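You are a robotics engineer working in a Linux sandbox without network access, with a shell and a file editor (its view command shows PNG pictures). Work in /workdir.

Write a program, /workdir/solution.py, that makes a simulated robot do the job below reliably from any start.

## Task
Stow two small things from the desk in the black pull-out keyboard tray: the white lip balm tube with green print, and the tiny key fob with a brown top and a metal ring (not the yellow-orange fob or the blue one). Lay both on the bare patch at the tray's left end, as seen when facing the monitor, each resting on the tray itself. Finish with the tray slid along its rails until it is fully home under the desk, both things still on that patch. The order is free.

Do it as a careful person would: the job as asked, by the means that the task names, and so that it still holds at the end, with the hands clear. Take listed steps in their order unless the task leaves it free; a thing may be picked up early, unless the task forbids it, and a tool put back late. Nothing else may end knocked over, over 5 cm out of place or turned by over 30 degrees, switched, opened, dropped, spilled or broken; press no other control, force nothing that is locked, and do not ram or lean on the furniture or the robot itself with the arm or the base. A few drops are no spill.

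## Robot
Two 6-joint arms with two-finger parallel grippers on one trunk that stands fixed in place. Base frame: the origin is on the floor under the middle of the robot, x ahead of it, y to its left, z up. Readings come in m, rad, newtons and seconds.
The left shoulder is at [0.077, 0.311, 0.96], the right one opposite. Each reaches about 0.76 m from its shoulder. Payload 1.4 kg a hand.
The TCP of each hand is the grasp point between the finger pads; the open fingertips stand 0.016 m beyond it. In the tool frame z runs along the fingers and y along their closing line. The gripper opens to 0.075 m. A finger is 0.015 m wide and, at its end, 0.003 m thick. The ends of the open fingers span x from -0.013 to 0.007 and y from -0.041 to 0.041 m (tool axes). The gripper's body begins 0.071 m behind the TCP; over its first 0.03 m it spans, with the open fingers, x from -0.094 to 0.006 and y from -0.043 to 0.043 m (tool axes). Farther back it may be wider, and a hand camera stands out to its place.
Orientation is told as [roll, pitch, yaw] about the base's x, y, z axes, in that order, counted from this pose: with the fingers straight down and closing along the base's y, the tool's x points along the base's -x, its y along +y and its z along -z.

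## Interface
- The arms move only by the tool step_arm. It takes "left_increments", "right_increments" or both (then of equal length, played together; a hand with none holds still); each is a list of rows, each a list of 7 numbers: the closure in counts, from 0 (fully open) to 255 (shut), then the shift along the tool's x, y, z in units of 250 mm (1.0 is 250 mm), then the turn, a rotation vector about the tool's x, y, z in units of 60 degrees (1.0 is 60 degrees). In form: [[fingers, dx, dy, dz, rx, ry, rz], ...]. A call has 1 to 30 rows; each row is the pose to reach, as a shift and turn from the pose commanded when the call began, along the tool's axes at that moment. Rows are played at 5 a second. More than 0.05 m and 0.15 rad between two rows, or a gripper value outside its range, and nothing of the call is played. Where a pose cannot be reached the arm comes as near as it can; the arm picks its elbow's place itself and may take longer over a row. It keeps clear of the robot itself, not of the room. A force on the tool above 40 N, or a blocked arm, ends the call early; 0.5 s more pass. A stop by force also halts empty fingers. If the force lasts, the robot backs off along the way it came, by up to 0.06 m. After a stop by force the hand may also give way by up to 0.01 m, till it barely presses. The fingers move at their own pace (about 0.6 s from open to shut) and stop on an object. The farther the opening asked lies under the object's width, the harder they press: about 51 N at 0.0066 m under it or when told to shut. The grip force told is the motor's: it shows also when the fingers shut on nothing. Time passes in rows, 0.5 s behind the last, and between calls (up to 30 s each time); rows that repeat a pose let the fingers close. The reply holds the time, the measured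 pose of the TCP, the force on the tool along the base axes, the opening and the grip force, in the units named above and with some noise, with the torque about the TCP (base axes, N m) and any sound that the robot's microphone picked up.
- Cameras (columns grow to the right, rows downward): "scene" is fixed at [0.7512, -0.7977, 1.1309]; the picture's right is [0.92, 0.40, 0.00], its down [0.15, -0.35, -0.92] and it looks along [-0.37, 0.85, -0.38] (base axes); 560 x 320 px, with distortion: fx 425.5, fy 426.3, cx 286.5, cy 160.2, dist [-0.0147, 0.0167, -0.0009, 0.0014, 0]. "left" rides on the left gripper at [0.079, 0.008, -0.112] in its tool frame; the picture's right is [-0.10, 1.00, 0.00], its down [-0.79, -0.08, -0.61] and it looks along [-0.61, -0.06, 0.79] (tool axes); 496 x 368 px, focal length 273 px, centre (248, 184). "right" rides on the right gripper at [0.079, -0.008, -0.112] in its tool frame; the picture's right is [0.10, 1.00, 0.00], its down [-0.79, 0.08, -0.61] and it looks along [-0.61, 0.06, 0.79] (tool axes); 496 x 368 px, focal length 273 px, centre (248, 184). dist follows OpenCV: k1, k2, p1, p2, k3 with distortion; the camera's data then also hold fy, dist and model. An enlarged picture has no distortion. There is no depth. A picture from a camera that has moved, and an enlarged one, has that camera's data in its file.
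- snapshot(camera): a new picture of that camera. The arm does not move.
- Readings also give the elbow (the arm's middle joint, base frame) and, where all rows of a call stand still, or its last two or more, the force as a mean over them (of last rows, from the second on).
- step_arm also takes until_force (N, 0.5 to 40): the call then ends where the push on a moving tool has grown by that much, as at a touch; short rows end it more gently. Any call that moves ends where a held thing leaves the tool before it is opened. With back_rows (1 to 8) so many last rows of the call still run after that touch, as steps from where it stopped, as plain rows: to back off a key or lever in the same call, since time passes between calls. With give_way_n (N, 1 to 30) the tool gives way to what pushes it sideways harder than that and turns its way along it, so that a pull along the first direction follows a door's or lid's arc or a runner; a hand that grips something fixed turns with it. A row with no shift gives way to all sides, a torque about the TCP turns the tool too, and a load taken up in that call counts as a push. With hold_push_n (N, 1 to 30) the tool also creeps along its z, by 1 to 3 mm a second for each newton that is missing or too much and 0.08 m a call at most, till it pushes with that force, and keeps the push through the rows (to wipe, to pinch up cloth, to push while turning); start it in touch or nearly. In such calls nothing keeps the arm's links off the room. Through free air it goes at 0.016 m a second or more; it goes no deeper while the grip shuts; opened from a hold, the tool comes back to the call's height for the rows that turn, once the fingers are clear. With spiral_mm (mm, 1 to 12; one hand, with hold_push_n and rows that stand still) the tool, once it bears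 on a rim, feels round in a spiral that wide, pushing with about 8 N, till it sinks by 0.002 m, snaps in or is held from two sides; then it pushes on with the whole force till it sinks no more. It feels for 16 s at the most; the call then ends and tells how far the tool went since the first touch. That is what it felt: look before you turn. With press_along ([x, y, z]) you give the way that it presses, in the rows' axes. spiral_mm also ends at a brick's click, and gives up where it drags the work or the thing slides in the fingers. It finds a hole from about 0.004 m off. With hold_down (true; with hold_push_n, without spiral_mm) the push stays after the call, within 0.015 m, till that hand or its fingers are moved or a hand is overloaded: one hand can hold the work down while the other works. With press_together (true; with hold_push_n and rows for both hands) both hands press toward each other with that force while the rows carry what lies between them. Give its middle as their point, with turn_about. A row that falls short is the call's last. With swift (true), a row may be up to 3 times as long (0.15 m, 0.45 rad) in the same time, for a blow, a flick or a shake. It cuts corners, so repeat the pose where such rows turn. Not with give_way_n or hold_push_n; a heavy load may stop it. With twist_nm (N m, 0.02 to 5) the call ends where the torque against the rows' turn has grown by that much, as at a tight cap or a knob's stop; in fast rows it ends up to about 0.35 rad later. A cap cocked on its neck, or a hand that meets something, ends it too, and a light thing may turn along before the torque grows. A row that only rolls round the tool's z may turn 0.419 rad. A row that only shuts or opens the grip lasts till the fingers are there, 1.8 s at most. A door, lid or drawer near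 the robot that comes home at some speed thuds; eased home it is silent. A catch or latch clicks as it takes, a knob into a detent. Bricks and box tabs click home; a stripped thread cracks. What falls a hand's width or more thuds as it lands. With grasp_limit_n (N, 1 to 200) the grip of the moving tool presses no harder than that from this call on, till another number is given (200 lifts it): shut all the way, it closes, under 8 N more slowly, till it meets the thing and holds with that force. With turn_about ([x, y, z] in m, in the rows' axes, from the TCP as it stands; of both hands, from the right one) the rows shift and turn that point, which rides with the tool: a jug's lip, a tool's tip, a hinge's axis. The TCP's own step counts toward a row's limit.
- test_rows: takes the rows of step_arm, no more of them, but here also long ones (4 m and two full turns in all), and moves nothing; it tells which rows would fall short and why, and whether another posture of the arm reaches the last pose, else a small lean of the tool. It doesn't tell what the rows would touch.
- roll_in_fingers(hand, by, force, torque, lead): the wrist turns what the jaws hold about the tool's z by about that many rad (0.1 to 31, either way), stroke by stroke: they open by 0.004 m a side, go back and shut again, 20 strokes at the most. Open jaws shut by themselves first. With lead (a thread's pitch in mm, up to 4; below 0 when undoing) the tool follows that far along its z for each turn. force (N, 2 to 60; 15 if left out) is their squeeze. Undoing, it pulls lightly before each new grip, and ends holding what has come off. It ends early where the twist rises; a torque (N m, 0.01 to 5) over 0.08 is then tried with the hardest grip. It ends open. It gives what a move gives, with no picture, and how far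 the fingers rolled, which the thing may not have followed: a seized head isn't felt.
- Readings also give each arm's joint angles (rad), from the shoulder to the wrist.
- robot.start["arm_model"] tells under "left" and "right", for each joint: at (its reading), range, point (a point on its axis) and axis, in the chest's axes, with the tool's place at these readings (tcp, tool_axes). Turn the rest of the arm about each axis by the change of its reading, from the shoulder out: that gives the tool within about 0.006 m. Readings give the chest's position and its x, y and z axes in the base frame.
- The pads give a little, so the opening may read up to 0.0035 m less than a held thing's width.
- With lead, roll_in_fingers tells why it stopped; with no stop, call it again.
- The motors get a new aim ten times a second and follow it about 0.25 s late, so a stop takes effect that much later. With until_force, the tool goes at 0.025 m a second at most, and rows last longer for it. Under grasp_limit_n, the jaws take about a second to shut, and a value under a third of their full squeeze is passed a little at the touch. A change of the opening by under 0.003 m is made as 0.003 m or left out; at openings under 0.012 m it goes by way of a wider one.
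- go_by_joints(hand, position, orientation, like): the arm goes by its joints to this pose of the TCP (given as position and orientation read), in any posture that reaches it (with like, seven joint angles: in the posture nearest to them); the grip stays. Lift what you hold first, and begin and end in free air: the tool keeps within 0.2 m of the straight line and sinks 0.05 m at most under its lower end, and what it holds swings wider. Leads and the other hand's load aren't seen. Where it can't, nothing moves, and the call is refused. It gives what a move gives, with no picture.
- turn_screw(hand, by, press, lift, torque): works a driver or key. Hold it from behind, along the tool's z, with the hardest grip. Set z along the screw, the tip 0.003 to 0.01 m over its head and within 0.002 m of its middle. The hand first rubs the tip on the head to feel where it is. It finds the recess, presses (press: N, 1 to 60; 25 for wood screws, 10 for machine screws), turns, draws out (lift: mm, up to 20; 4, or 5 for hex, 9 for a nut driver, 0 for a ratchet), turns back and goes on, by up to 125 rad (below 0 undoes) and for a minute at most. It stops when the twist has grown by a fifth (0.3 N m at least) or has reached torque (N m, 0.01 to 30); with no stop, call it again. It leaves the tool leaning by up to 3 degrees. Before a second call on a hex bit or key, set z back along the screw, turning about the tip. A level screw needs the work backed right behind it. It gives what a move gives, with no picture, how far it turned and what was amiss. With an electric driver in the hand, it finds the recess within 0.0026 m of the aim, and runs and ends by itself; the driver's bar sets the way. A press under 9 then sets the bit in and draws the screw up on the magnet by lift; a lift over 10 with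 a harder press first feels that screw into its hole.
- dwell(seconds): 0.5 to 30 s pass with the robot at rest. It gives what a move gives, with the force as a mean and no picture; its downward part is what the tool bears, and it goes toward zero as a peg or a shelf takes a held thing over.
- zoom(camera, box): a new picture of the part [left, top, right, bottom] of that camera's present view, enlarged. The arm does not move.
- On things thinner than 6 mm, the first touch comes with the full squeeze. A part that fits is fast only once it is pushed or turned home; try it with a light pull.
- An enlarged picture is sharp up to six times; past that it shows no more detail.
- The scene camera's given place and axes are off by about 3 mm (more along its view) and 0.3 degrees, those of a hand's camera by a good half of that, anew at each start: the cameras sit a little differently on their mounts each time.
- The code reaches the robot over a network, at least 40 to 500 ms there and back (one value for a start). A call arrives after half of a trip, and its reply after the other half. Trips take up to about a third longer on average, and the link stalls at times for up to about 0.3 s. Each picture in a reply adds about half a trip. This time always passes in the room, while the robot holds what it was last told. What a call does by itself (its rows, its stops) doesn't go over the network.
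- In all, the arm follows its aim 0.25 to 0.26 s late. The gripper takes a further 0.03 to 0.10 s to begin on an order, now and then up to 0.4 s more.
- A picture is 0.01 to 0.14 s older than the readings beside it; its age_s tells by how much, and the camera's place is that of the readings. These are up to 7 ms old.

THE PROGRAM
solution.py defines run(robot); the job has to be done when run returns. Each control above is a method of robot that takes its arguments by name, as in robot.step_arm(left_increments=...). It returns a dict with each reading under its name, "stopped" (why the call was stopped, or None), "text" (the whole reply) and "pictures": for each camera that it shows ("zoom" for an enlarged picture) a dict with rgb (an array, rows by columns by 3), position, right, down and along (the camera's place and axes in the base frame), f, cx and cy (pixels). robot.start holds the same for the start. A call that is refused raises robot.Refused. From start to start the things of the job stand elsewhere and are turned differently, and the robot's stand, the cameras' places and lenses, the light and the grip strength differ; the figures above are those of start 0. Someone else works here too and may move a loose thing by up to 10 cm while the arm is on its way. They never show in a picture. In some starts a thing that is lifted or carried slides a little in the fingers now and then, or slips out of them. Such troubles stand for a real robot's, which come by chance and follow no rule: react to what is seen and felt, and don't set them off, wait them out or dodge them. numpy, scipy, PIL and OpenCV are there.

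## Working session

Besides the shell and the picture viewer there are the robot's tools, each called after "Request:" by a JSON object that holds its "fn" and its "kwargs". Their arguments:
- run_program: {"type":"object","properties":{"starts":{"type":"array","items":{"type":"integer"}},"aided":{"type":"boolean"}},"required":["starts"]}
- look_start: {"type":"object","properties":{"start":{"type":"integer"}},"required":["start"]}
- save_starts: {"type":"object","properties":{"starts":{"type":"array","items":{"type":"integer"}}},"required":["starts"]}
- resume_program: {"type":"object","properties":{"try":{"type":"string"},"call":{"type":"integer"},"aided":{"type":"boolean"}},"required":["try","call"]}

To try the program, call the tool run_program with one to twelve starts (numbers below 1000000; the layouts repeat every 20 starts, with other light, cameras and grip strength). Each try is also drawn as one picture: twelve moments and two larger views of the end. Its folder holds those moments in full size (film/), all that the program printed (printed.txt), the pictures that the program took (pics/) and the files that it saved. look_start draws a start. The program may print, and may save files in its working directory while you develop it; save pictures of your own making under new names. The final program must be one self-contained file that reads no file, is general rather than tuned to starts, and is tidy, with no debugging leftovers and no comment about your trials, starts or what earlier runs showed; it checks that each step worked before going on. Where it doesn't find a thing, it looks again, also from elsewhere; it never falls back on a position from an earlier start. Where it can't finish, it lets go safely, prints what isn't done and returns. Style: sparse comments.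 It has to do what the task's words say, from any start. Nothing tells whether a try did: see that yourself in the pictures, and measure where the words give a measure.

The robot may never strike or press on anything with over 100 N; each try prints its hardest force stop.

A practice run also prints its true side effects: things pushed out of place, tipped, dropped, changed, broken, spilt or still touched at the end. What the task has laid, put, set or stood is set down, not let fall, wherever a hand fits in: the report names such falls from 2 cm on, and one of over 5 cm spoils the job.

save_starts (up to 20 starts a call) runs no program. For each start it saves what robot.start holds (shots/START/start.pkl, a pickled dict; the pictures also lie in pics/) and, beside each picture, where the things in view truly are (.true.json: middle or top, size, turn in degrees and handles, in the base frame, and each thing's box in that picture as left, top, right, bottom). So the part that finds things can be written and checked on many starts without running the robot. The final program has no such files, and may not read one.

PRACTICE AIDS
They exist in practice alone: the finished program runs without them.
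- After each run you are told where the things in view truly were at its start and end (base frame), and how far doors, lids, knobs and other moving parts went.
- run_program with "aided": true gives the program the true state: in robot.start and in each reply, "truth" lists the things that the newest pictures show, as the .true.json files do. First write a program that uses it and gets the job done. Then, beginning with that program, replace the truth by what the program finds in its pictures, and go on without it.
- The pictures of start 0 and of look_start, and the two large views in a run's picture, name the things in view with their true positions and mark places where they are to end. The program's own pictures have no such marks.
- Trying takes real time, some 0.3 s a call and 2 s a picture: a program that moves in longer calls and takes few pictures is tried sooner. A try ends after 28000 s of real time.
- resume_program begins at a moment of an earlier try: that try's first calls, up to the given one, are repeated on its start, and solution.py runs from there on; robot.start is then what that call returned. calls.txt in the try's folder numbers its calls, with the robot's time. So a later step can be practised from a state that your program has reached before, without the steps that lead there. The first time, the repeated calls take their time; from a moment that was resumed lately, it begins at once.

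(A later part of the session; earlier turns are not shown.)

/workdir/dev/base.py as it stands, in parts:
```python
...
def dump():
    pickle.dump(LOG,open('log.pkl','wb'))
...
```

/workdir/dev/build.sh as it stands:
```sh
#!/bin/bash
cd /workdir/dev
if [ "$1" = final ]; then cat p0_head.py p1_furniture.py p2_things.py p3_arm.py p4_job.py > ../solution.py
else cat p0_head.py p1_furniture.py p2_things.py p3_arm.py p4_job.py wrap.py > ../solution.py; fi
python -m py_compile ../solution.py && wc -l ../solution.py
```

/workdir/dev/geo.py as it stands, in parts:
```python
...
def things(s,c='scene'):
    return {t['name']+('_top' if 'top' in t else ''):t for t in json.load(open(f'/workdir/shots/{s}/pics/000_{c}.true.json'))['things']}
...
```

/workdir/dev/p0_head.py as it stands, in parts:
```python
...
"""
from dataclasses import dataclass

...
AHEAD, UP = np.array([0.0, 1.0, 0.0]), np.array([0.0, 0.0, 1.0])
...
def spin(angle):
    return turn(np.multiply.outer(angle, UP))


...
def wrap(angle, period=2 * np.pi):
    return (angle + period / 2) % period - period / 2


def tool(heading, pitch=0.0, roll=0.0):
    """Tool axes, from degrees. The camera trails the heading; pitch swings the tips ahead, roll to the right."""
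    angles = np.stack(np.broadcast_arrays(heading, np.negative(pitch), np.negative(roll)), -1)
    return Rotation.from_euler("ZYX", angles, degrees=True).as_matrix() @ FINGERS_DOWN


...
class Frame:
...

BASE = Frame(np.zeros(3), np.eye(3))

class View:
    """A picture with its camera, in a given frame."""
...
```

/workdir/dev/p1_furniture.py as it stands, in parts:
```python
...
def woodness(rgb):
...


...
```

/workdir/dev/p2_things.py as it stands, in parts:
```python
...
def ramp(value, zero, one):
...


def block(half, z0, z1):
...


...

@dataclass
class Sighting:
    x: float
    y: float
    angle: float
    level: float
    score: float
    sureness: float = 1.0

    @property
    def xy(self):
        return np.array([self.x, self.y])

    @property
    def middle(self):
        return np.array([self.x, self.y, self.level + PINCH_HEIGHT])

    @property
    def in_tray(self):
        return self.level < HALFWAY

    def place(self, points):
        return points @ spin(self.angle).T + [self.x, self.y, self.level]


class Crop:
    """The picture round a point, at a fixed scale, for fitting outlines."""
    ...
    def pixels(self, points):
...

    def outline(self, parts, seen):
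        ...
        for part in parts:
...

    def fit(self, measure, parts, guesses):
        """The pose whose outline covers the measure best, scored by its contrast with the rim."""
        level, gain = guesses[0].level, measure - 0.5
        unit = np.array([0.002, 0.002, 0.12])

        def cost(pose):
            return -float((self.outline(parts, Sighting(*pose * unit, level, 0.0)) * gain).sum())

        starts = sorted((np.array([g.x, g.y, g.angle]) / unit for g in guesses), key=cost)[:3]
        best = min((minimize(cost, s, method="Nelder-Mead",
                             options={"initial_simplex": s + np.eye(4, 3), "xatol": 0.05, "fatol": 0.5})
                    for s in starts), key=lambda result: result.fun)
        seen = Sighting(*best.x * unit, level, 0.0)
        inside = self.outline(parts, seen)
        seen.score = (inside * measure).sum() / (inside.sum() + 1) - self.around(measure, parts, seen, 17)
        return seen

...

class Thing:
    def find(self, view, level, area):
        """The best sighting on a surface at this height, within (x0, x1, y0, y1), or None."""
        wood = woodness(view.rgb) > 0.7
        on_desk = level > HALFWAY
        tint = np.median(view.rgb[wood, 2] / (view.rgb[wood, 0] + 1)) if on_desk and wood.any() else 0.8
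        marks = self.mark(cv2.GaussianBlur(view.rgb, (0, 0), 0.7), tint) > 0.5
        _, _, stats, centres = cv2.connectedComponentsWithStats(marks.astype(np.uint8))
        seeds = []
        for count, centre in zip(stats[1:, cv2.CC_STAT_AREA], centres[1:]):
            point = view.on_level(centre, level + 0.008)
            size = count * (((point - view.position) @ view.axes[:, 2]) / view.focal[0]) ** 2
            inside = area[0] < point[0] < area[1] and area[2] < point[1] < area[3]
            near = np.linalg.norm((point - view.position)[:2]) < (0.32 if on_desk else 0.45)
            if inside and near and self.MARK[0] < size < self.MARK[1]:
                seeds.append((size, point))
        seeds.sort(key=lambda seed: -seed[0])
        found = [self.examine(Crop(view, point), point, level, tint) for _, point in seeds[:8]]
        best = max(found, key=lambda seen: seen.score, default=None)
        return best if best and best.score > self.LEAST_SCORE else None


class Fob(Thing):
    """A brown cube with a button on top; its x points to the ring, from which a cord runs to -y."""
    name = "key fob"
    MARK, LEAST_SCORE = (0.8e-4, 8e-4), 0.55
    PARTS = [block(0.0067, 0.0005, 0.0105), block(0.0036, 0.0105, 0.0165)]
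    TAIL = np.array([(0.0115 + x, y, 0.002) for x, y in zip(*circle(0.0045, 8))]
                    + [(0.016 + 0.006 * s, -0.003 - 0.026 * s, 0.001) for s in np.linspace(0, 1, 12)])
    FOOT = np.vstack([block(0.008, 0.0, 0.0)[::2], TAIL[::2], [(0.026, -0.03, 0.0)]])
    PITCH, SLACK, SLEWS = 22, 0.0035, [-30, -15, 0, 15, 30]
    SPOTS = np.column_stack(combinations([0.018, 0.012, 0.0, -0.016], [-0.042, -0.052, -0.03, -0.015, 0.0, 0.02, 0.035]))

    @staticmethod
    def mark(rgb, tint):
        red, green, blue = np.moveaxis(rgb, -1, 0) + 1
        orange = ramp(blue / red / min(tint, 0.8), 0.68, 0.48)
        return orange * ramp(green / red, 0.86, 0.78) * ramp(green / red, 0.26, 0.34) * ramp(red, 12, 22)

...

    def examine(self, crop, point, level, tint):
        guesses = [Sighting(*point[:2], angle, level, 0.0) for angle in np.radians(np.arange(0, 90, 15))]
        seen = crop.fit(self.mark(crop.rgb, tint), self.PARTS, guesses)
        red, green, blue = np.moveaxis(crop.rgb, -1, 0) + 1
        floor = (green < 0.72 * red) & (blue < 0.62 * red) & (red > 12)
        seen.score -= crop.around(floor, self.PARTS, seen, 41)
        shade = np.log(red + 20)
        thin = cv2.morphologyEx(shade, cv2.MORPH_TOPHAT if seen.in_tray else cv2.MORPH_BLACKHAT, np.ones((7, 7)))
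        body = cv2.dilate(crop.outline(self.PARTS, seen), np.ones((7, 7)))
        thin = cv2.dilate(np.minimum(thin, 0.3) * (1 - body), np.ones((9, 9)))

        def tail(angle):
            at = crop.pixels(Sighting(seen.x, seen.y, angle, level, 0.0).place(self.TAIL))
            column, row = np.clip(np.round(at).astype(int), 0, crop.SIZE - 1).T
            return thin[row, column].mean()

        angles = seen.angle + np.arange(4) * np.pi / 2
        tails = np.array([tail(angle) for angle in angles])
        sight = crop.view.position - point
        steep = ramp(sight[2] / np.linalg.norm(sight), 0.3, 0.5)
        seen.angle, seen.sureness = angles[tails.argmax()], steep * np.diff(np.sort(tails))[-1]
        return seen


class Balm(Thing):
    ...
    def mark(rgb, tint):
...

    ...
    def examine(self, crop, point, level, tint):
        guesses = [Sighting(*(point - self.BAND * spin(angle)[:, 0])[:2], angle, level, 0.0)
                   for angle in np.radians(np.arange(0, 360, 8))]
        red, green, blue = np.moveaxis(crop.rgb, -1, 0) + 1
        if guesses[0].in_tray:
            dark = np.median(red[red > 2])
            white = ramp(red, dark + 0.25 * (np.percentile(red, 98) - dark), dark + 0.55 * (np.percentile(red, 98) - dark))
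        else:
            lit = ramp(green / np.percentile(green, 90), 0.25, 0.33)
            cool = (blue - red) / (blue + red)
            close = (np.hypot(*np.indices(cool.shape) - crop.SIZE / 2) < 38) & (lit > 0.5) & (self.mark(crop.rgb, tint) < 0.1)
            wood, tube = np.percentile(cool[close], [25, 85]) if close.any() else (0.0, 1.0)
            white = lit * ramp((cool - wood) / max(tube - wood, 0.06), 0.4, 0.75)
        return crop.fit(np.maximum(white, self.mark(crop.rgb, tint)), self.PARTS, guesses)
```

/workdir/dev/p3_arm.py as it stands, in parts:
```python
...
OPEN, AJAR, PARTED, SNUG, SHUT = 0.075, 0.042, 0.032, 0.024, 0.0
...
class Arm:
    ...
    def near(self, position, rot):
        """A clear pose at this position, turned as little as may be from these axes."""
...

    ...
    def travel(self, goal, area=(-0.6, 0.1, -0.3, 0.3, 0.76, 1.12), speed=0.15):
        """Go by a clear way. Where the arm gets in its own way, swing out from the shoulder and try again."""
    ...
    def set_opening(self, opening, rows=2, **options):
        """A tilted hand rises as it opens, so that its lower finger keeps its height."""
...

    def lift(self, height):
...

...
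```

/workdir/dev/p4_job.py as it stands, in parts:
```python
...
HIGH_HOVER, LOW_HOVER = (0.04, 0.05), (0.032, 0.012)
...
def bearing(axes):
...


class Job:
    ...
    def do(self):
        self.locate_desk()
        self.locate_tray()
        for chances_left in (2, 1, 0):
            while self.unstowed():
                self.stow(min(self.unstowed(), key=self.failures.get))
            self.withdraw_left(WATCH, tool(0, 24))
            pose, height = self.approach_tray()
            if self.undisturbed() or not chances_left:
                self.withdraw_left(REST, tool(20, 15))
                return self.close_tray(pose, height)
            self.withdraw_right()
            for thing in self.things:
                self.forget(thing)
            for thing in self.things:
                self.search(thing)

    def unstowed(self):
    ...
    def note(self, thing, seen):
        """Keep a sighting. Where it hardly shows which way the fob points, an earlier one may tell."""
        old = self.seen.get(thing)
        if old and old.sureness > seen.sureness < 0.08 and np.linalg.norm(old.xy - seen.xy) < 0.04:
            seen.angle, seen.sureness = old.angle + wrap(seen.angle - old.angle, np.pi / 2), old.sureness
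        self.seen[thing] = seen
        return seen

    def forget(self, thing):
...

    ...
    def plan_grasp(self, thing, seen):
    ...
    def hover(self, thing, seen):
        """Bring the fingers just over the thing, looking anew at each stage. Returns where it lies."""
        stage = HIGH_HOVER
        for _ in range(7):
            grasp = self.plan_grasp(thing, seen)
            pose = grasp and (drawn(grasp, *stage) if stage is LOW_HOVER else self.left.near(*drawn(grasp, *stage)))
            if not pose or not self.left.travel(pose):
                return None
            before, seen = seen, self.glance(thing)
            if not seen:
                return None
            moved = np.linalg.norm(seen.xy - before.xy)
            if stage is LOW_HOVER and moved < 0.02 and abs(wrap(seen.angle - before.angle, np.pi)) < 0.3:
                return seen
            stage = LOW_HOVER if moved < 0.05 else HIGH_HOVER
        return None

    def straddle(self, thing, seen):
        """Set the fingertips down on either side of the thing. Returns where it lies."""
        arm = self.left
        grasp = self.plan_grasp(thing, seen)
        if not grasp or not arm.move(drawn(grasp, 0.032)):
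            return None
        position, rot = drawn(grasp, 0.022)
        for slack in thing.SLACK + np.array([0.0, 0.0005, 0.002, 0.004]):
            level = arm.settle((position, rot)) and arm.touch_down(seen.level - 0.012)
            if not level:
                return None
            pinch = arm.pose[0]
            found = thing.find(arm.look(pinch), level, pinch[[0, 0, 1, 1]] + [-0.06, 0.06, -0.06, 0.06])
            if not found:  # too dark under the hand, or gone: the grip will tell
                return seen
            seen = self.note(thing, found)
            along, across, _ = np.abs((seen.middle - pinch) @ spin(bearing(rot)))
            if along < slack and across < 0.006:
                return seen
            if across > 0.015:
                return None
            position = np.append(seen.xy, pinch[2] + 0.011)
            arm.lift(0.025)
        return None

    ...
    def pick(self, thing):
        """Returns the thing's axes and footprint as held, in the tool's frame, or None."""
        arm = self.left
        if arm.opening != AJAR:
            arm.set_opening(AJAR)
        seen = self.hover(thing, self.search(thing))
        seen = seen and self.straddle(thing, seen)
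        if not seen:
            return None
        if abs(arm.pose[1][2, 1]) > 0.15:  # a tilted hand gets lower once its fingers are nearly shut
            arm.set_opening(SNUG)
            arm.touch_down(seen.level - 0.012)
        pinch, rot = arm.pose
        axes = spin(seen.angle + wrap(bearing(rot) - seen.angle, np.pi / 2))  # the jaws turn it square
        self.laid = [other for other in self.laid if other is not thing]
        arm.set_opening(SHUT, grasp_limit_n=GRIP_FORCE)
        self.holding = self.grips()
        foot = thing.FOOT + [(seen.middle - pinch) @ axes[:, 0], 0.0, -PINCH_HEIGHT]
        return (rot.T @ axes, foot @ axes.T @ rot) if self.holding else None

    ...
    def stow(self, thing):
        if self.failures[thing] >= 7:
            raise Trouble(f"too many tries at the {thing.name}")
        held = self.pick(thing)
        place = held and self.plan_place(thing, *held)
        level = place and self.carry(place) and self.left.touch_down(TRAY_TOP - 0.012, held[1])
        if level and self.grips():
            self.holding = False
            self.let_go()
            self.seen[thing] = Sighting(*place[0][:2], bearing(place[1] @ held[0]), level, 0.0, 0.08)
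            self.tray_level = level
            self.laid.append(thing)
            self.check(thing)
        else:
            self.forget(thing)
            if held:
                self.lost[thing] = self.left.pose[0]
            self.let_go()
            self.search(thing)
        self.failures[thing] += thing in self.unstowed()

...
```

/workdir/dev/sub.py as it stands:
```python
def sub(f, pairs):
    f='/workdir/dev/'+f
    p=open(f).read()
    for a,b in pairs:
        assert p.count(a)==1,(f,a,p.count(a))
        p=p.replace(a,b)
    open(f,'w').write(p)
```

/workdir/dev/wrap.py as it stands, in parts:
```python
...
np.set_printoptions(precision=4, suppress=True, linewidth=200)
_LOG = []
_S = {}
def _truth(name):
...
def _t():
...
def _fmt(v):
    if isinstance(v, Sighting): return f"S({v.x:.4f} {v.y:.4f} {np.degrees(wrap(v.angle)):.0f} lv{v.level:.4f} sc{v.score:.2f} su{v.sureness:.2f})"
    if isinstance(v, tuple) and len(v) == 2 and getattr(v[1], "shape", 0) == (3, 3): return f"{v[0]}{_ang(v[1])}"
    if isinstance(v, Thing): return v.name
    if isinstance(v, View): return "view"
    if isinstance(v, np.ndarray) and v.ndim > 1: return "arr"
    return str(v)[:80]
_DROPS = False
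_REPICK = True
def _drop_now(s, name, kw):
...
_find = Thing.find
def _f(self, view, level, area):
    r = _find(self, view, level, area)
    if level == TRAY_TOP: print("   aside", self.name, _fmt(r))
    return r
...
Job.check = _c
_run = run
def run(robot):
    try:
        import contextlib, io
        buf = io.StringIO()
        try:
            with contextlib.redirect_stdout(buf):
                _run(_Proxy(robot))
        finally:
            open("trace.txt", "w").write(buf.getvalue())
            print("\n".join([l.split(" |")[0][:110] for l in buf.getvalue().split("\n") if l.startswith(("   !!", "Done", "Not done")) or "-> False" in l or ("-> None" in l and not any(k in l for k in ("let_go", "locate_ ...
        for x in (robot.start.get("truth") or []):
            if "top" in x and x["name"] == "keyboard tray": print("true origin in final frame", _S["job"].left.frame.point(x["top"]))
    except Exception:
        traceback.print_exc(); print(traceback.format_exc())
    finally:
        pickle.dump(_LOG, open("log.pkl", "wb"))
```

```bash
cd /workdir/dev; cat > /tmp/e.py <<'EOF'
from sub import sub
sub('p0_head.py', [("from dataclasses import dataclass", "from dataclasses import dataclass, replace"),
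("@dataclass\nclass Frame:", "@dataclass(eq=False)\nclass Frame:"),
("BASE = Frame(np.zeros(3), np.eye(3))", "BASE = UPRIGHT = Frame(np.zeros(3), np.eye(3))")])
sub('p2_things.py', [
("""@dataclass
class Sighting:""", '''def tipped(points, tilt, side):
    """The frame of the surface, in that of a thing that has tipped over toward one side (degrees). Its x is to the top."""
    axes = Rotation.from_euler("ZY", [side, -tilt], degrees=True).as_matrix()
    hold = 0.009 * UP
    return Frame(hold + ((points - hold) @ axes[:, 2]).min() * axes[:, 2], axes)


@dataclass
class Sighting:'''),
("    sureness: float = 1.0\n", "    sureness: float = 1.0\n    lie: Frame = UPRIGHT\n"),
("""    def place(self, points):
        return points @ spin""", """    @property
    def on_side(self):
        return abs(self.lie.axes[2, 2]) < 0.99

    def place(self, points):
        return self.lie.point(points) @ spin"""),
("""        level, gain = guesses[0].level, measure - 0.5
        unit = np.array([0.002, 0.002, 0.12])

        def cost(pose):
            return -float((self.outline(parts, Sighting(*pose * unit, level, 0.0)) * gain).sum())
""", """        gain, unit = measure - 0.5, np.array([0.002, 0.002, 0.12])

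        def posed(pose):
            return Sighting(*pose * unit, guesses[0].level, 0.0, lie=guesses[0].lie)

        def cost(pose):
            return -float((self.outline(parts, posed(pose)) * gain).sum())
"""),
("        seen = Sighting(*best.x * unit, level, 0.0)\n", "        seen = posed(best.x)\n"),
('''class Thing:
    def find(self, view, level, area):
''', '''class Thing:
    LIES = [UPRIGHT]  # the ways it can rest
    upset = False

    def find(self, view, level, area, lie=None):
'''),
("""        found = [self.examine(Crop(view, point), point, level, tint) for _, point in seeds[:8]]
        best = max(found, key=lambda seen: seen.score, default=None)
        return best if best and best.score > self.LEAST_SCORE else None
""", """        found = [self.examine(Crop(view, point), Sighting(*point[:2], 0.0, level, 0.0, lie=lie or UPRIGHT), tint)
                 for _, point in seeds[:8]]
        best = max(found, key=lambda seen: seen.score, default=None)
        if best and self.upset and not lie:
            crop = Crop(view, best.middle)
            found = [best] + [self.examine(crop, replace(best, lie=other), tint) for other in self.LIES[1:]]
            best = max(found, key=lambda seen: seen.score + seen.sureness)
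        return best if best and best.score > self.LEAST_SCORE else None
"""),
("""    FOOT = np.vstack([block(0.008, 0.0, 0.0)[::2], TAIL[::2], [(0.026, -0.03, 0.0)]])
""", """    FOOT = np.vstack([block(0.008, 0.0, 0.0)[::2], TAIL[::2], [(0.026, -0.03, 0.0)], PARTS[0][1::2], PARTS[1][1::2]])
    LIES = [UPRIGHT, tipped(FOOT, 90, 90), tipped(FOOT, 90, 180), tipped(FOOT, 90, -129), tipped(FOOT, 128, 18),
            tipped(FOOT, 125, -119), tipped(FOOT, 149, -92), tipped(FOOT, 180, 0)]
"""),
("""    def examine(self, crop, point, level, tint):
        guesses = [Sighting(*point[:2], angle, level, 0.0) for angle in np.radians(np.arange(0, 90, 15))]
""", """    def examine(self, crop, seed, tint):
        guesses = [replace(seed, angle=angle) for angle in np.radians(np.arange(0, 360 if seed.on_side else 90, 15))]
"""),
("crop.pixels(Sighting(seen.x, seen.y, angle, level, 0.0).place(self.TAIL))", "crop.pixels(replace(seen, angle=angle).place(self.TAIL))"),
("""        sight = crop.view.position - point
        steep = ramp(sight[2] / np.linalg.norm(sight), 0.3, 0.5)
        seen.angle, seen.sureness = angles[tails.argmax()], steep * np.diff(np.sort(tails))[-1]
""", """        sight = crop.view.position - seed.middle
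        steep = ramp(sight[2] / np.linalg.norm(sight), 0.3, 0.5)
        best = 0 if seen.on_side else tails.argmax()
        seen.angle, seen.sureness = angles[best], steep * (tails[best] - np.delete(tails, best).max())
"""),
("""    def examine(self, crop, point, level, tint):
        guesses = [Sighting(*(point - self.BAND * spin(angle)[:, 0])[:2], angle, level, 0.0)
                   for angle in np.radians(np.arange(0, 360, 8))]
""", """    def examine(self, crop, seed, tint):
        guesses = [Sighting(*seed.xy - self.BAND * spin(angle)[:2, 0], angle, seed.level, 0.0)
                   for angle in np.radians(np.arange(0, 360, 8))]
"""),
("if guesses[0].in_tray:", "if seed.in_tray:"),
])
sub('p4_job.py', [
("""        if old and old.sureness > seen.sureness < 0.08 and np.linalg.norm(old.xy - seen.xy) < 0.04:
""", """        same = old and old.lie is seen.lie and np.linalg.norm(old.xy - seen.xy) < 0.04
        if same and not seen.on_side and old.sureness > seen.sureness < 0.08:
"""),
("""        for _ in range(7):
            grasp = self.plan_grasp(thing, seen)
""", """        for looks in range(7):
            grasp = self.plan_grasp(thing, seen)
"""),
("""            if stage is LOW_HOVER and moved < 0.02 and abs(wrap(seen.angle - before.angle, np.pi)) < 0.3:
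""", """            steady = abs(wrap(seen.angle - before.angle, np.pi)) < 0.3
            if stage is LOW_HOVER and moved < 0.02 and (steady or looks > 4):
"""),
("pinch[[0, 0, 1, 1]] + [-0.06, 0.06, -0.06, 0.06])", "pinch[[0, 0, 1, 1]] + [-0.06, 0.06, -0.06, 0.06], seen.lie)"),
("foot = thing.FOOT + [(seen.middle", "foot = seen.lie.point(thing.FOOT) + [(seen.middle"),
("""            self.seen[thing] = Sighting(*place[0][:2], bearing(place[1] @ held[0]), level, 0.0, 0.08)
""", """            self.seen[thing] = Sighting(*place[0][:2], bearing(place[1] @ held[0]), level, 0.0, 0.08, self.seen[thing].lie)
"""),
("""        else:
            self.forget(thing)
            if held:
""", """        else:
            thing.upset = True
            self.forget(thing)
            if held:
"""),
])
sub('wrap.py', [("_REPICK = True", "_REPICK = False\n_TUMBLE = 5"),
("su{v.sureness:.2f})", "su{v.sureness:.2f} L{Fob.LIES.index(v.lie)})"),
("def _f(self, view, level, area):\n    r = _find(self, view, level, area)", "def _f(self, view, level, area, lie=None):\n    r = _find(self, view, level, area, lie)\n    if self.upset and r and self.name == 'key fob': _VIEWS.append((view, level, area, r.xy, Fob.LIES.index(r.lie), lie is not None, _S.get('truth'), _S['job'].left.frame.origin, _S['job'].left.frame.axes, _S['n']))"),
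("_LOG = []", "_LOG = []\n_VIEWS = []"),
("""        pickle.dump(_LOG, open("log.pkl", "wb"))""", """        pickle.dump(_LOG, open("log.pkl", "wb"))
        pickle.dump([({k: (x.astype(np.uint8) if k == "rgb" else x) for k, x in v[0].__dict__.items()}, *v[1:]) for v in _VIEWS], open("views.pkl", "wb"))"""),
("_run = run\n", """_carry = Job.carry
def _ca(self, place):
    arm = self.left
    if _TUMBLE and len(self.laid) == 1 and _S.get("tumbles", 0) < _TUMBLE:
        _S["tumbles"] = _S.get("tumbles", 0) + 1
        rng = _S.setdefault("rng", np.random.default_rng(int(abs(self.robot.start["left_position"][0]) * 1e4)))
        arm.lift(0.05)
        pose = arm.near((-0.22, 0.19, 0.78), tool(rng.uniform(0, 90), rng.choice([-12, 55]), rng.choice([-35, 35])))
        arm.travel(pose); arm.set_opening(PARTED, rows=2); arm.set_opening(PARTED, rows=4)
        self.failures[self.things[1]] = -1
        print("   !! tumbled", _t().split("|balm")[0])
        return False
    return _carry(self, place)
Job.carry = _ca
_run = run
""")])
EOF
PYTHONPATH=. python /tmp/e.py && ./build.sh && cd .. && python -c "
import solution as s, numpy as np
for l in s.Fob.LIES: print(l.origin, l.point(np.array([[0,0,.0055],[0,0,.0165],[.026,-.03,0]])).round(4).tolist())"
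```

```text
1266 ../solution.py
[0. 0. 0.] [[0.0, 0.0, 0.0055], [0.0, 0.0, 0.0165], [0.026, -0.03, 0.0]]
[0.    0.008 0.009] [[-0.0035, 0.0, 0.008], [0.0075, 0.0, 0.008], [-0.009, -0.026, 0.038]]
[-0.008  0.     0.009] [[-0.0035, 0.0, 0.008], [0.0075, 0.0, 0.008], [-0.009, 0.03, 0.034]]
[-0.0071 -0.0087  0.009 ] [[-0.0035, -0.0, 0.0113], [0.0075, -0.0, 0.0113], [-0.009, 0.0391, 0.0043]]
[0.0061 0.002  0.014 ] [[-0.0028, -0.0, 0.0103], [0.0059, -0.0, 0.0036], [-0.0166, -0.0366, 0.0016]]
[-0.0033 -0.006   0.0138] [[-0.0029, 0.0, 0.0103], [0.0061, 0.0, 0.004], [-0.0152, 0.0373, 0.0023]]
[-0.0002 -0.0043  0.0162] [[-0.0018, -0.0, 0.0113], [0.0039, -0.0, 0.0019], [-0.0296, 0.027, 0.0011]]
[0.     0.     0.0165] [[-0.0, 0.0, 0.011], [0.0, 0.0, 0.0], [-0.026, -0.03, 0.0165]]
```

Request:
{"fn": "run_program", "kwargs": {"starts": [5,1,4,12], "aided": true}}

```text
start 5: the program ran to its end; ended at 571 s after 386 calls; force stops 0; side effects: none; picture: runs/017_start5/film.png
truly, at the start (base frame, m): lip balm middle [0.467, 0.099, 0.715], turned -45.0 degrees; keyboard tray top [0.487, -0.119, 0.568], turned -45.0 degrees; brown key fob middle [0.429, 0.144, 0.712], turned -171.0 degrees; keyboard tray middle [0.714, -0.284, 0.558], slid to 0.24 (shut 0.0, open 0.24); brown key fob's button middle [0.419, 0.132, 0.72], slid to -0.0 (shut 0.0, open 0.004); lip balm cap middle [0.448, 0.079, 0.715], turned -45.0 degrees; white remote's on button middle [0.609, 0.177, 0.723], slid to -0.0 (shut 0.0, open 0.001); white remote's cooler button middle [0.623, 0.163, 0.723], slid to -0.0 (shut 0.0, open 0.001); left clamp knob middle [0.513, 0.021, 0.637], turned to 0.0 degrees (shut 0.0, open 90.0); white remote's warmer button middle [0.629, 0.18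, 0.723], slid to -0.0 (shut 0.0, open 0.001); white remote's mode button middle [0.643, 0.166, 0.723], slid to -0.0 (shut 0.0, open 0.001); white remote control middle [0.659, 0.161, 0.715], turned 72.0 degrees; left ctrl key middle [0.497, -0.217, 0.593], slid to -0.0 (shut 0.0, open 0.004); left shift key middle [0.517, -0.211, 0.594], slid to -0.0 (shut 0.0, open 0.004); caps lock key middle [0.527, -0.194, 0.595], slid to -0.0 (shut 0.0, open 0.004); Tab key middle [0.539, -0.179, 0.597], slid to -0.0 (shut 0.0, open 0.004)
truly, at the end (base frame, m): lip balm middle [0.623, 0.047, 0.576], turned -50.0 degrees; keyboard tray top [0.656, 0.051, 0.568], turned -45.0 degrees; brown key fob middle [0.651, 0.001, 0.575], turned 88.0 degrees; keyboard tray middle [0.883, -0.114, 0.558], slid to -0.0 (shut 0.0, open 0.24); left clamp knob middle [0.513, 0.021, 0.637], turned to 0.0 degrees (shut 0.0, open 90.0); left ctrl key middle [0.666, -0.048, 0.593], slid to -0.0 (shut 0.0, open 0.004); system key middle [0.683, -0.064, 0.593], slid to -0.0 (shut 0.0, open 0.004); left Alt key middle [0.7, -0.081, 0.593], slid to -0.0 (shut 0.0, open 0.004); lip balm cap middle [0.603, 0.029, 0.576], turned -50.0 degrees; left shift key middle [0.687, -0.041, 0.594], slid to -0.0 (shut 0.0, open 0.004); Z key middle [0.708, -0.063, 0.594], slid to -0.0 (shut 0.0, open 0.004); X key middle [0.722, -0.076, 0.594], slid to -0.0 (shut 0.0, open 0.004); caps lock key middle [0.697, -0.024, 0.595], slid to -0.0 (shut 0.0, open 0.004); C key middle [0.735, -0.09, 0.594], slid to -0.0 (shut 0.0, open 0.004); space key middle [0.75, -0.132, 0.593], slid to -0.0 (shut 0.0, open 0.004); A key middle [0.715, -0.043, 0.595], slid to -0.0 (shut 0.0, open 0.004)
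truly, parts that move: keyboard tray slides from 0 (shut) to 240 (open) mm: 240 at the start, -0 to 240 on the way, -0 at the end; brown key fob's button slides from 0 (shut) to 4 (open) mm: -0 at the start, -0 to 3.5 on the way, -0 at the end; white remote's on button slides from 0 (shut) to 1 (open) mm: -0 at the start, -0 to -0 on the way, -0 at the end; white remote's cooler button slides from 0 (shut) to 1 (open) mm: -0 at the start, -0 to -0 on the way, -0 at the end; left clamp knob turns from 0 (shut) to 90 (open) degrees: 0 at the start, 0 to 0 on the way, 0 at the end; white remote's warmer button slides from 0 (shut) to 1 (open) mm: -0 at the start, -0 to -0 on the way, -0 at the end; white remote's mode button slides from 0 (shut) to 1 (open) mm: -0 at the start, -0 to -0 on the way, -0 at the end; left ctrl key slides from 0 (shut) to 4 (open) mm: -0 at the start, -0 to -0 on the way, -0 at the end
   !! tumbled 
   !! tumbled 
   !! tumbled 
   !! tumbled 
   !! tumbled 
   !! 297 ['heard: click']
   !! 383 ['heard: thud']
Done: the key fob and the lip balm lie on the patch, and the tray is home.
true origin in final frame [-0.0122  0.0213  0.568 ]

start 1: the program ran to its end; ended at 268 s after 203 calls; force stops 0; side effects: fob brown was dropped, not set down; brown key fob was let fall 5 cm into its place; picture: runs/017_start1/film.png
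truly, at the start (base frame, m): lip balm middle [0.467, 0.169, 0.715], turned -45.0 degrees; keyboard tray top [0.487, -0.048, 0.568], turned -45.0 degrees; brown key fob middle [0.418, 0.339, 0.712], turned -71.0 degrees; keyboard tray middle [0.714, -0.213, 0.558], slid to 0.24 (shut 0.0, open 0.24); lip balm cap middle [0.448, 0.15, 0.715], turned -45.0 degrees; brown key fob's button middle [0.432, 0.331, 0.72], slid to -0.0 (shut 0.0, open 0.004); white remote's on button middle [0.609, 0.248, 0.723], slid to -0.0 (shut 0.0, open 0.001); left clamp knob middle [0.513, 0.091, 0.637], turned to 0.0 degrees (shut 0.0, open 90.0); white remote control middle [0.659, 0.232, 0.715], turned 72.0 degrees; left ctrl key middle [0.497, -0.146, 0.593], slid to -0.0 (shut 0.0, open 0.004); left shift key middle [0.517, -0.14, 0.594], slid to -0.0 (shut 0.0, open 0.004); caps lock key middle [0.527, -0.123, 0.595], slid to -0.0 (shut 0.0, open 0.004); microphone boom middle [0.542, 0.527, 1.003], turned to -0.0 degrees (shut 0.0, open 35.0); system key middle [0.514, -0.163, 0.593], slid to -0.0 (shut 0.0, open 0.004); Tab key middle [0.539, -0.108, 0.597], slid to -0.0 (shut 0.0, open 0.004); tick key middle [0.549, -0.091, 0.598], slid to -0.0 (shut 0.0, open 0.004)
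truly, at the end (base frame, m): lip balm middle [0.446, -0.05, 0.576], turned -47.0 degrees; keyboard tray top [0.487, -0.048, 0.568], turned -45.0 degrees; brown key fob middle [0.503, 0.152, 0.714], turned 150.0 degrees; keyboard tray middle [0.714, -0.213, 0.558], slid to 0.24 (shut 0.0, open 0.24); white remote's on button middle [0.609, 0.248, 0.723], slid to -0.0 (shut 0.0, open 0.001); left clamp knob middle [0.513, 0.091, 0.637], turned to 0.0 degrees (shut 0.0, open 90.0); white remote control middle [0.659, 0.232, 0.715], turned 72.0 degrees; escape key middle [0.567, -0.074, 0.6], slid to -0.0 (shut 0.0, open 0.004); tick key middle [0.549, -0.091, 0.598], slid to -0.0 (shut 0.0, open 0.004); Tab key middle [0.539, -0.108, 0.597], slid to -0.0 (shut 0.0, open 0.004); lip balm cap middle [0.427, -0.068, 0.576], turned -47.0 degrees; 1 key middle [0.563, -0.105, 0.598], slid to -0.0 (shut 0.0, open 0.004); F1 key middle [0.593, -0.101, 0.6], slid to -0.0 (shut 0.0, open 0.004); caps lock key middle [0.527, -0.123, 0.595], slid to -0.0 (shut 0.0, open 0.004); 2 key middle [0.576, -0.118, 0.598], slid to -0.0 (shut 0.0, open 0.004); Q key middle [0.556, -0.125, 0.597], slid to -0.0 (shut 0.0, open 0.004)
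truly, parts that move: keyboard tray slides from 0 (shut) to 240 (open) mm: 240 at the start, 240 to 240 on the way, 240 at the end; brown key fob's button slides from 0 (shut) to 4 (open) mm: -0 at the start, -0 to -0 on the way, -0 at the end; white remote's on button slides from 0 (shut) to 1 (open) mm: -0 at the start, -0 to -0 on the way, -0 at the end; left clamp knob turns from 0 (shut) to 90 (open) degrees: 0 at the start, 0 to 0 on the way, 0 at the end; left ctrl key slides from 0 (shut) to 4 (open) mm: -0 at the start, -0 to -0 on the way, -0 at the end; left shift key slides from 0 (shut) to 4 (open) mm: -0 at the start, -0 to -0 on the way, -0 at the end; caps lock key slides from 0 (shut) to 4 (open) mm: -0 at the start, -0 to -0 on the way, -0 at the end; microphone boom turns from 0 (shut) to 35 (open) degrees: -0 at the start, -0 to -0 on the way, -0 at the end
[170 t228.0] pick(key fob) -> None
[178 t237.8] hover(key fob, S(-0.1421 0.1601 98 lv0.7070 sc0.81 su0.07 L4)) -> None
[178 t237.8] pick(key fob) -> None
[188 t249.2] hover(key fob, S(-0.1419 0.1600 98 lv0.7070 sc0.81 su0.07 L4)) -> None cpu1.0
[188 t249.2] pick(key fob) -> None cpu1.0
[198 t260.7] hover(key fob, S(-0.1420 0.1599 98 lv0.7070 sc0.78 su0.08 L4)) -> None cpu1.1
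[198 t260.7] pick(key fob) -> None cpu1.1
Not done (too many tries at the key fob): the key fob isn't stowed, the tray isn't home.
true origin in final frame [0.0012 0.0072 0.568 ]

start 4: the program ran to its end; ended at 545 s after 312 calls; force stops 0; side effects: none; picture: runs/017_start4/film.png
truly, at the start (base frame, m): lip balm middle [0.396, 0.099, 0.715], turned -45.0 degrees; keyboard tray top [0.416, -0.119, 0.568], turned -45.0 degrees; brown key fob middle [0.411, 0.245, 0.712], turned -58.0 degrees; keyboard tray middle [0.643, -0.284, 0.558], slid to 0.24 (shut 0.0, open 0.24); lip balm cap middle [0.378, 0.079, 0.715], turned -45.0 degrees; brown key fob's button middle [0.426, 0.24, 0.72], slid to -0.0 (shut 0.0, open 0.004); white remote's on button middle [0.538, 0.177, 0.723], slid to -0.0 (shut 0.0, open 0.001); white remote's cooler button middle [0.552, 0.163, 0.723], slid to -0.0 (shut 0.0, open 0.001); white remote's warmer button middle [0.558, 0.18, 0.723], slid to -0.0 (shut 0.0, open 0.001); left clamp knob middle [0.442, 0.021, 0.637], turned to 0.0 degrees (shut 0.0, open 90.0); white remote's mode button middle [0.572, 0.166, 0.723], slid to -0.0 (shut 0.0, open 0.001); white remote control middle [0.588, 0.161, 0.715], turned 72.0 degrees; left ctrl key middle [0.426, -0.217, 0.593], slid to -0.0 (shut 0.0, open 0.004); caps lock key middle [0.456, -0.194, 0.595], slid to -0.0 (shut 0.0, open 0.004); left shift key middle [0.446, -0.211, 0.594], slid to -0.0 (shut 0.0, open 0.004); Tab key middle [0.468, -0.179, 0.597], slid to -0.0 (shut 0.0, open 0.004)
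truly, at the end (base frame, m): lip balm middle [0.539, 0.052, 0.576], turned -49.0 degrees; brown key fob middle [0.56, 0.024, 0.575], turned 56.0 degrees; keyboard tray middle [0.813, -0.114, 0.558], slid to 0.0 (shut 0.0, open 0.24); left Alt key middle [0.629, -0.081, 0.593], slid to -0.0 (shut 0.0, open 0.004); system key middle [0.612, -0.064, 0.593], slid to -0.0 (shut 0.0, open 0.004); space key middle [0.679, -0.132, 0.593], slid to -0.0 (shut 0.0, open 0.004); left ctrl key middle [0.596, -0.048, 0.593], slid to -0.0 (shut 0.0, open 0.004); X key middle [0.651, -0.076, 0.594], slid to -0.0 (shut 0.0, open 0.004); C key middle [0.664, -0.09, 0.594], slid to -0.0 (shut 0.0, open 0.004); Z key middle [0.638, -0.063, 0.594], slid to -0.0 (shut 0.0, open 0.004); V key middle [0.678, -0.103, 0.594], slid to -0.0 (shut 0.0, open 0.004); B key middle [0.691, -0.117, 0.594], slid to -0.0 (shut 0.0, open 0.004); left shift key middle [0.616, -0.041, 0.594], slid to -0.0 (shut 0.0, open 0.004); N key middle [0.704, -0.13, 0.594], slid to -0.0 (shut 0.0, open 0.004); right Alt key middle [0.729, -0.183, 0.593], slid to -0.0 (shut 0.0, open 0.004); M key middle [0.718, -0.144, 0.594], slid to -0.0 (shut 0.0, open 0.004)
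truly, parts that move: keyboard tray slides from 0 (shut) to 240 (open) mm: 240 at the start, -0 to 240 on the way, 0 at the end; brown key fob's button slides from 0 (shut) to 4 (open) mm: -0 at the start, -0 to -0 on the way, -0 at the end; white remote's on button slides from 0 (shut) to 1 (open) mm: -0 at the start, -0 to -0 on the way, -0 at the end; white remote's cooler button slides from 0 (shut) to 1 (open) mm: -0 at the start, -0 to -0 on the way, -0 at the end; white remote's warmer button slides from 0 (shut) to 1 (open) mm: -0 at the start, -0 to -0 on the way, -0 at the end; left clamp knob turns from 0 (shut) to 90 (open) degrees: 0 at the start, 0 to 0 on the way, 0 at the end; white remote's mode button slides from 0 (shut) to 1 (open) mm: -0 at the start, -0 to -0 on the way, -0 at the end; left ctrl key slides from 0 (shut) to 4 (open) mm: -0 at the start, -0 to -0 on the way, -0 at the end
   !! tumbled 
   !! 109 ['left hand out of reach, approached as far as the arm can: row 3 (row 3: joint 4 at its end (1 is a
   !! tumbled 
   !! 167 ['heard: click']
   !! tumbled 
   !! tumbled 
   !! 307 ['heard: thud']
Done: the key fob and the lip balm lie on the patch, and the tray is home.
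true origin in final frame [ 0.0101 -0.0047  0.568 ]

start 12: the program ran to its end; ended at 266 s after 192 calls; force stops 0; side effects: none; picture: runs/017_start12/film.png
truly, at the start (base frame, m): lip balm middle [0.361, 0.134, 0.715], turned -45.0 degrees; keyboard tray top [0.381, -0.083, 0.568], turned -45.0 degrees; brown key fob middle [0.367, 0.346, 0.712], turned -133.0 degrees; keyboard tray middle [0.608, -0.249, 0.558], slid to 0.24 (shut 0.0, open 0.24); lip balm cap middle [0.342, 0.115, 0.715], turned -45.0 degrees; microphone boom swivel middle [0.408, 0.477, 0.977], turned to -0.0 degrees (shut 0.0, open 60.0); brown key fob's button middle [0.367, 0.33, 0.72], slid to -0.0 (shut 0.0, open 0.004); white remote's on button middle [0.503, 0.213, 0.723], slid to -0.0 (shut 0.0, open 0.001); microphone boom middle [0.436, 0.492, 1.003], turned to -0.0 degrees (shut 0.0, open 35.0); white remote's cooler button middle [0.517, 0.199, 0.723], slid to -0.0 (shut 0.0, open 0.001); white remote's warmer button middle [0.523, 0.215, 0.723], slid to -0.0 (shut 0.0, open 0.001); left ctrl key middle [0.391, -0.182, 0.593], slid to -0.0 (shut 0.0, open 0.004); caps lock key middle [0.421, -0.158, 0.595], slid to -0.0 (shut 0.0, open 0.004); left shift key middle [0.411, -0.175, 0.594], slid to -0.0 (shut 0.0, open 0.004); Tab key middle [0.433, -0.143, 0.597], slid to -0.0 (shut 0.0, open 0.004); left clamp knob middle [0.407, 0.056, 0.637], turned to 0.0 degrees (shut 0.0, open 90.0)
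truly, at the end (base frame, m): lip balm middle [0.338, -0.088, 0.576], turned -48.0 degrees; keyboard tray top [0.381, -0.083, 0.568], turned -45.0 degrees; brown key fob middle [0.443, 0.197, 0.714], turned -32.0 degrees; keyboard tray middle [0.608, -0.249, 0.558], slid to 0.24 (shut 0.0, open 0.24); brown key fob's button middle [0.447, 0.18, 0.713], slid to -0.0 (shut 0.0, open 0.004); white remote's cooler button middle [0.517, 0.199, 0.723], slid to -0.0 (shut 0.0, open 0.001); white remote's on button middle [0.503, 0.213, 0.723], slid to -0.0 (shut 0.0, open 0.001); left clamp knob middle [0.407, 0.056, 0.637], turned to 0.0 degrees (shut 0.0, open 90.0); white remote's warmer button middle [0.523, 0.215, 0.723], slid to -0.0 (shut 0.0, open 0.001); white remote's mode button middle [0.537, 0.202, 0.723], slid to -0.0 (shut 0.0, open 0.001); white remote control middle [0.553, 0.196, 0.715], turned 72.0 degrees; escape key middle [0.461, -0.109, 0.6], slid to -0.0 (shut 0.0, open 0.004); tick key middle [0.443, -0.127, 0.598], slid to -0.0 (shut 0.0, open 0.004); Tab key middle [0.433, -0.143, 0.597], slid to -0.0 (shut 0.0, open 0.004); 1 key middle [0.456, -0.14, 0.598], slid to -0.0 (shut 0.0, open 0.004); lip balm cap middle [0.319, -0.106, 0.576], turned -48.0 degrees
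truly, parts that move: keyboard tray slides from 0 (shut) to 240 (open) mm: 240 at the start, 240 to 240 on the way, 240 at the end; microphone boom swivel turns from 0 (shut) to 60 (open) degrees: -0 at the start, -0 to -0 on the way, -0 at the end; brown key fob's button slides from 0 (shut) to 4 (open) mm: -0 at the start, -0 to -0 on the way, -0 at the end; white remote's on button slides from 0 (shut) to 1 (open) mm: -0 at the start, -0 to -0 on the way, -0 at the end; microphone boom turns from 0 (shut) to 35 (open) degrees: -0 at the start, -0 to -0 on the way, -0 at the end; white remote's cooler button slides from 0 (shut) to 1 (open) mm: -0 at the start, -0 to -0 on the way, -0 at the end; white remote's warmer button slides from 0 (shut) to 1 (open) mm: -0 at the start, -0 to -0 on the way, -0 at the end; left ctrl key slides from 0 (shut) to 4 (open) mm: -0 at the start, -0 to -0 on the way, -0 at the end
[131 t189.5] hover(key fob, S(-0.1469 0.2424 2 lv0.7070 sc0.72 su0.07 L3)) -> None
[131 t189.5] pick(key fob) -> None
[141 t206.1] hover(key fob, S(-0.1467 0.2424 2 lv0.7070 sc0.69 su0.12 L3)) -> None
[141 t206.1] pick(key fob) -> None
[177 t243.1] pick(key fob) -> None cpu1.1
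[189 t261.7] hover(key fob, S(-0.1351 0.2416 78 lv0.7070 sc0.64 su0.03 L5)) -> None cpu1.1
[189 t261.7] pick(key fob) -> None cpu1.1
Not done (too many tries at the key fob): the key fob isn't stowed, the tray isn't home.
true origin in final frame [0.     0.0102 0.568 ]
```

```bash
cd /workdir; cat > dev/lies.py <<'EOF'
import pickle,glob,sys,numpy as np,cv2
sys.path.insert(0,'/workdir'); import solution as s
np.set_printoptions(precision=3,suppress=True,linewidth=200)
def true_pose(truth,origin,axes):
    t={x['name']:x for x in truth if 'centre' in x}
    if "brown key fob's button" not in t or 'brown key fob' not in t: return None
    b,f=t["brown key fob's button"],t['brown key fob']
    z=-np.array(b['axis']); z/=np.linalg.norm(z); d=np.array(f['centre'])-b['centre']; d-=z*(d@z); d/=np.linalg.norm(d)
    w=np.cross(z,d); a=np.arctan2(.0118,.0112); x=d*np.cos(a)+w*np.sin(a)
    R=axes.T@np.column_stack([x,np.cross(z,x),z]); p=(np.array(b['centre'])-origin)@axes-R[:,2]*.0135
    k=int(np.argmax([l.axes[:,2]@R[2] for l in s.Fob.LIES])); l=s.Fob.LIES[k]
    ax=R@l.axes; return k,np.degrees(np.arccos(min(1,l.axes[:,2]@R[2]))),p+R@l.origin,np.arctan2(ax[1,0],ax[0,0]),R[2]
def load(pattern):
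    out=[]
    for d in sorted(glob.glob(pattern)):
        for v in pickle.load(open(d+'/views.pkl','rb')):
            view=s.View.__new__(s.View); view.__dict__.update(v[0]); view.rgb=view.rgb.astype(np.float32)
            out.append(dict(run=d[5:],view=view,level=v[1],area=v[2],xy=v[3],k=v[4],fixed=v[5],true=true_pose(*v[6:9]),n=v[9]))
    return out
if __name__=='__main__':
    D=load(sys.argv[1]); last=None
    for e in D:
        t=e['true']
        key=(e['run'],None if t is None else (t[0],round(t[2][0],2),round(t[2][1],2)))
        if key!=last: print('\n',e['run'],'true',None if t is None else (t[0],round(t[1]),t[2],round(np.degrees(t[3])),-t[4]),end=': ')
        last=key; print(f"{e['n']}{'f' if e['fixed'] else ''}:L{e['k']}",end=' ')
EOF
python dev/lies.py 'runs/017*'
```

```text
 017_start1 true (4, 4, array([-0.248,  0.144,  0.708]), -34, array([0.709, 0.295, 0.641])): 75:L6 78:L7 
 017_start1 true None: 80:L4 82:L4 99f:L4 
 017_start1 true (0, 3, array([-0.26 ,  0.186,  0.707]), -54, array([-0.061, -0.001, -0.998])): 107:L5 110:L0 112:L0 127f:L0 
 017_start1 true (4, 4, array([-0.145,  0.164,  0.708]), 96, array([0.707, 0.305, 0.639])): 136:L5 
 017_start1 true None: 139:L1 139:L4 141:L4 149:L4 157:L4 159:L4 167:L4 175:L4 183:L4 185:L4 193:L4 195:L4 203:L4 
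 017_start12 true (4, 4, array([-0.156,  0.252,  0.708]), -134, array([0.711, 0.295, 0.639])): 95:L3 98:L7 106:L3 108:L7 116:L3 118:L6 126:L3 128:L7 136:L3 138:L7 146:L3 148:L6 150:L6 165f:L6 176f:L6 
 017_start12 true (4, 5, array([-0.143,  0.245,  0.708]), -85, array([0.702, 0.315, 0.639])): 183:L5 186:L5 192:L5 
 017_start4 true (0, 3, array([-0.191,  0.262,  0.707]), -145, array([-0.059, -0.011, -0.998])): 80:L5 83:L0 85:L0 103f:L0 
 017_start4 true (4, 4, array([-0.265,  0.173,  0.708]), -15, array([0.707, 0.297, 0.642])): 111:L7 
 017_start4 true None: 114:L4 116:L4 132f:L4 143:L1 
 017_start4 true (4, 22, array([-0.281,  0.244,  0.708]), 176, array([0.53 , 0.036, 0.847])): 146:L7 149:L7 162f:L7 
 017_start4 true (6, 3, array([-0.239,  0.198,  0.708]), -53, array([ 0.02 , -0.479,  0.878])): 171:L7 174:L7 176:L0 178:L7 180:L7 195f:L7 
 017_start4 true (4, 4, array([-0.104,  0.203,  0.708]), 39, array([0.708, 0.3  , 0.639])): 204:L4 
 017_start4 true None: 207:L4 209:L4 224f:L4 247:L4 275:L4 
 017_start5 true (0, 4, array([-0.244,  0.3  ,  0.707]), -161, array([-0.062, -0.009, -0.998])): 84:L0 87:L0 89:L0 104f:L0 120f:L0 133f:L0 
 017_start5 true (4, 4, array([-0.161,  0.221,  0.708]), 140, array([0.706, 0.305, 0.639])): 143:L7 147:L7 149:L4 151:L5 154:L4 157:L5 159:L5 173f:L5 
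 017_start5 true (4, 4, array([-0.301,  0.196,  0.708]), -17, array([0.706, 0.301, 0.641])): 181:L6 184:L5 186:L0 188:L7 190:L4 192:L4 204f:L4 216f:L4 
 017_start5 true (4, 22, array([-0.226,  0.187,  0.708]), 7, array([0.53 , 0.022, 0.848])): 224:L5 227:L5 229:L5 240f:L5 252f:L5 
 017_start5 true (4, 22, array([-0.219,  0.172,  0.708]), -7, array([0.529, 0.035, 0.848])): 260:L5 263:L7 265:L4 267:L4 286f:L4 300f:L4 313f:L4 
 017_start5 true (4, 3, array([ 0.017, -0.002,  0.569]), 32, array([0.719, 0.269, 0.641])): 327:L4 355:L7 
```

```bash
cd /workdir; cat > dev/showlies.py <<'EOF'
import sys; sys.path.insert(0,'dev')
from lies import *
D=load(sys.argv[1]); sel=[e for e in D if e['true'] and e['true'][0]>0][::int(sys.argv[2])][:24]
tiles=[]
for e in sel:
    v=e['view']; crop=s.Crop(v,np.append(e['xy'],e['level']+.008)); k,_,p,a,_=e['true']
    wood=s.woodness(v.rgb)>.7; tint=np.median(v.rgb[wood,2]/(v.rgb[wood,0]+1)) if wood.any() and e['level']>.65 else .8
    m=s.Fob.mark(crop.rgb,tint)
    seen=crop.fit(m,s.Fob.PARTS,[s.Sighting(*e['xy'],a,e['level'],0,lie=s.Fob.LIES[k])]); 
    img=np.clip(crop.rgb*(200/max(60,np.percentile(crop.rgb,90))),0,255).astype(np.uint8).copy()
    c,_=cv2.findContours((m>.5).astype(np.uint8),cv2.RETR_LIST,cv2.CHAIN_APPROX_NONE); cv2.drawContours(img,c,-1,(0,255,0),1)
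    c,_=cv2.findContours((crop.outline(s.Fob.PARTS,seen)>.5).astype(np.uint8),cv2.RETR_LIST,cv2.CHAIN_APPROX_NONE); cv2.drawContours(img,c,-1,(0,0,255),1)
    for q in crop.pixels(s.replace(seen,angle=a).place(s.Fob.TAIL)): img[int(np.clip(q[1],0,239)),int(np.clip(q[0],0,239))]=(255,0,0)
    img=cv2.resize(img[40:200,40:200],(240,240)); cv2.putText(img,f"{e['run'][9:]}:{e['n']} L{k} {seen.score:.2f} d{np.degrees(s.wrap(seen.angle-a)):.0f}",(2,12),0,.42,(255,255,0))
    tiles.append(img)
while len(tiles)%6: tiles.append(tiles[0]*0)
cv2.imwrite('/tmp/m.png',np.vstack([np.hstack(tiles[i:i+6]) for i in range(0,len(tiles),6)])[...,::-1])
EOF
python dev/showlies.py 'runs/017*' 3
```

```text
(no output)
```

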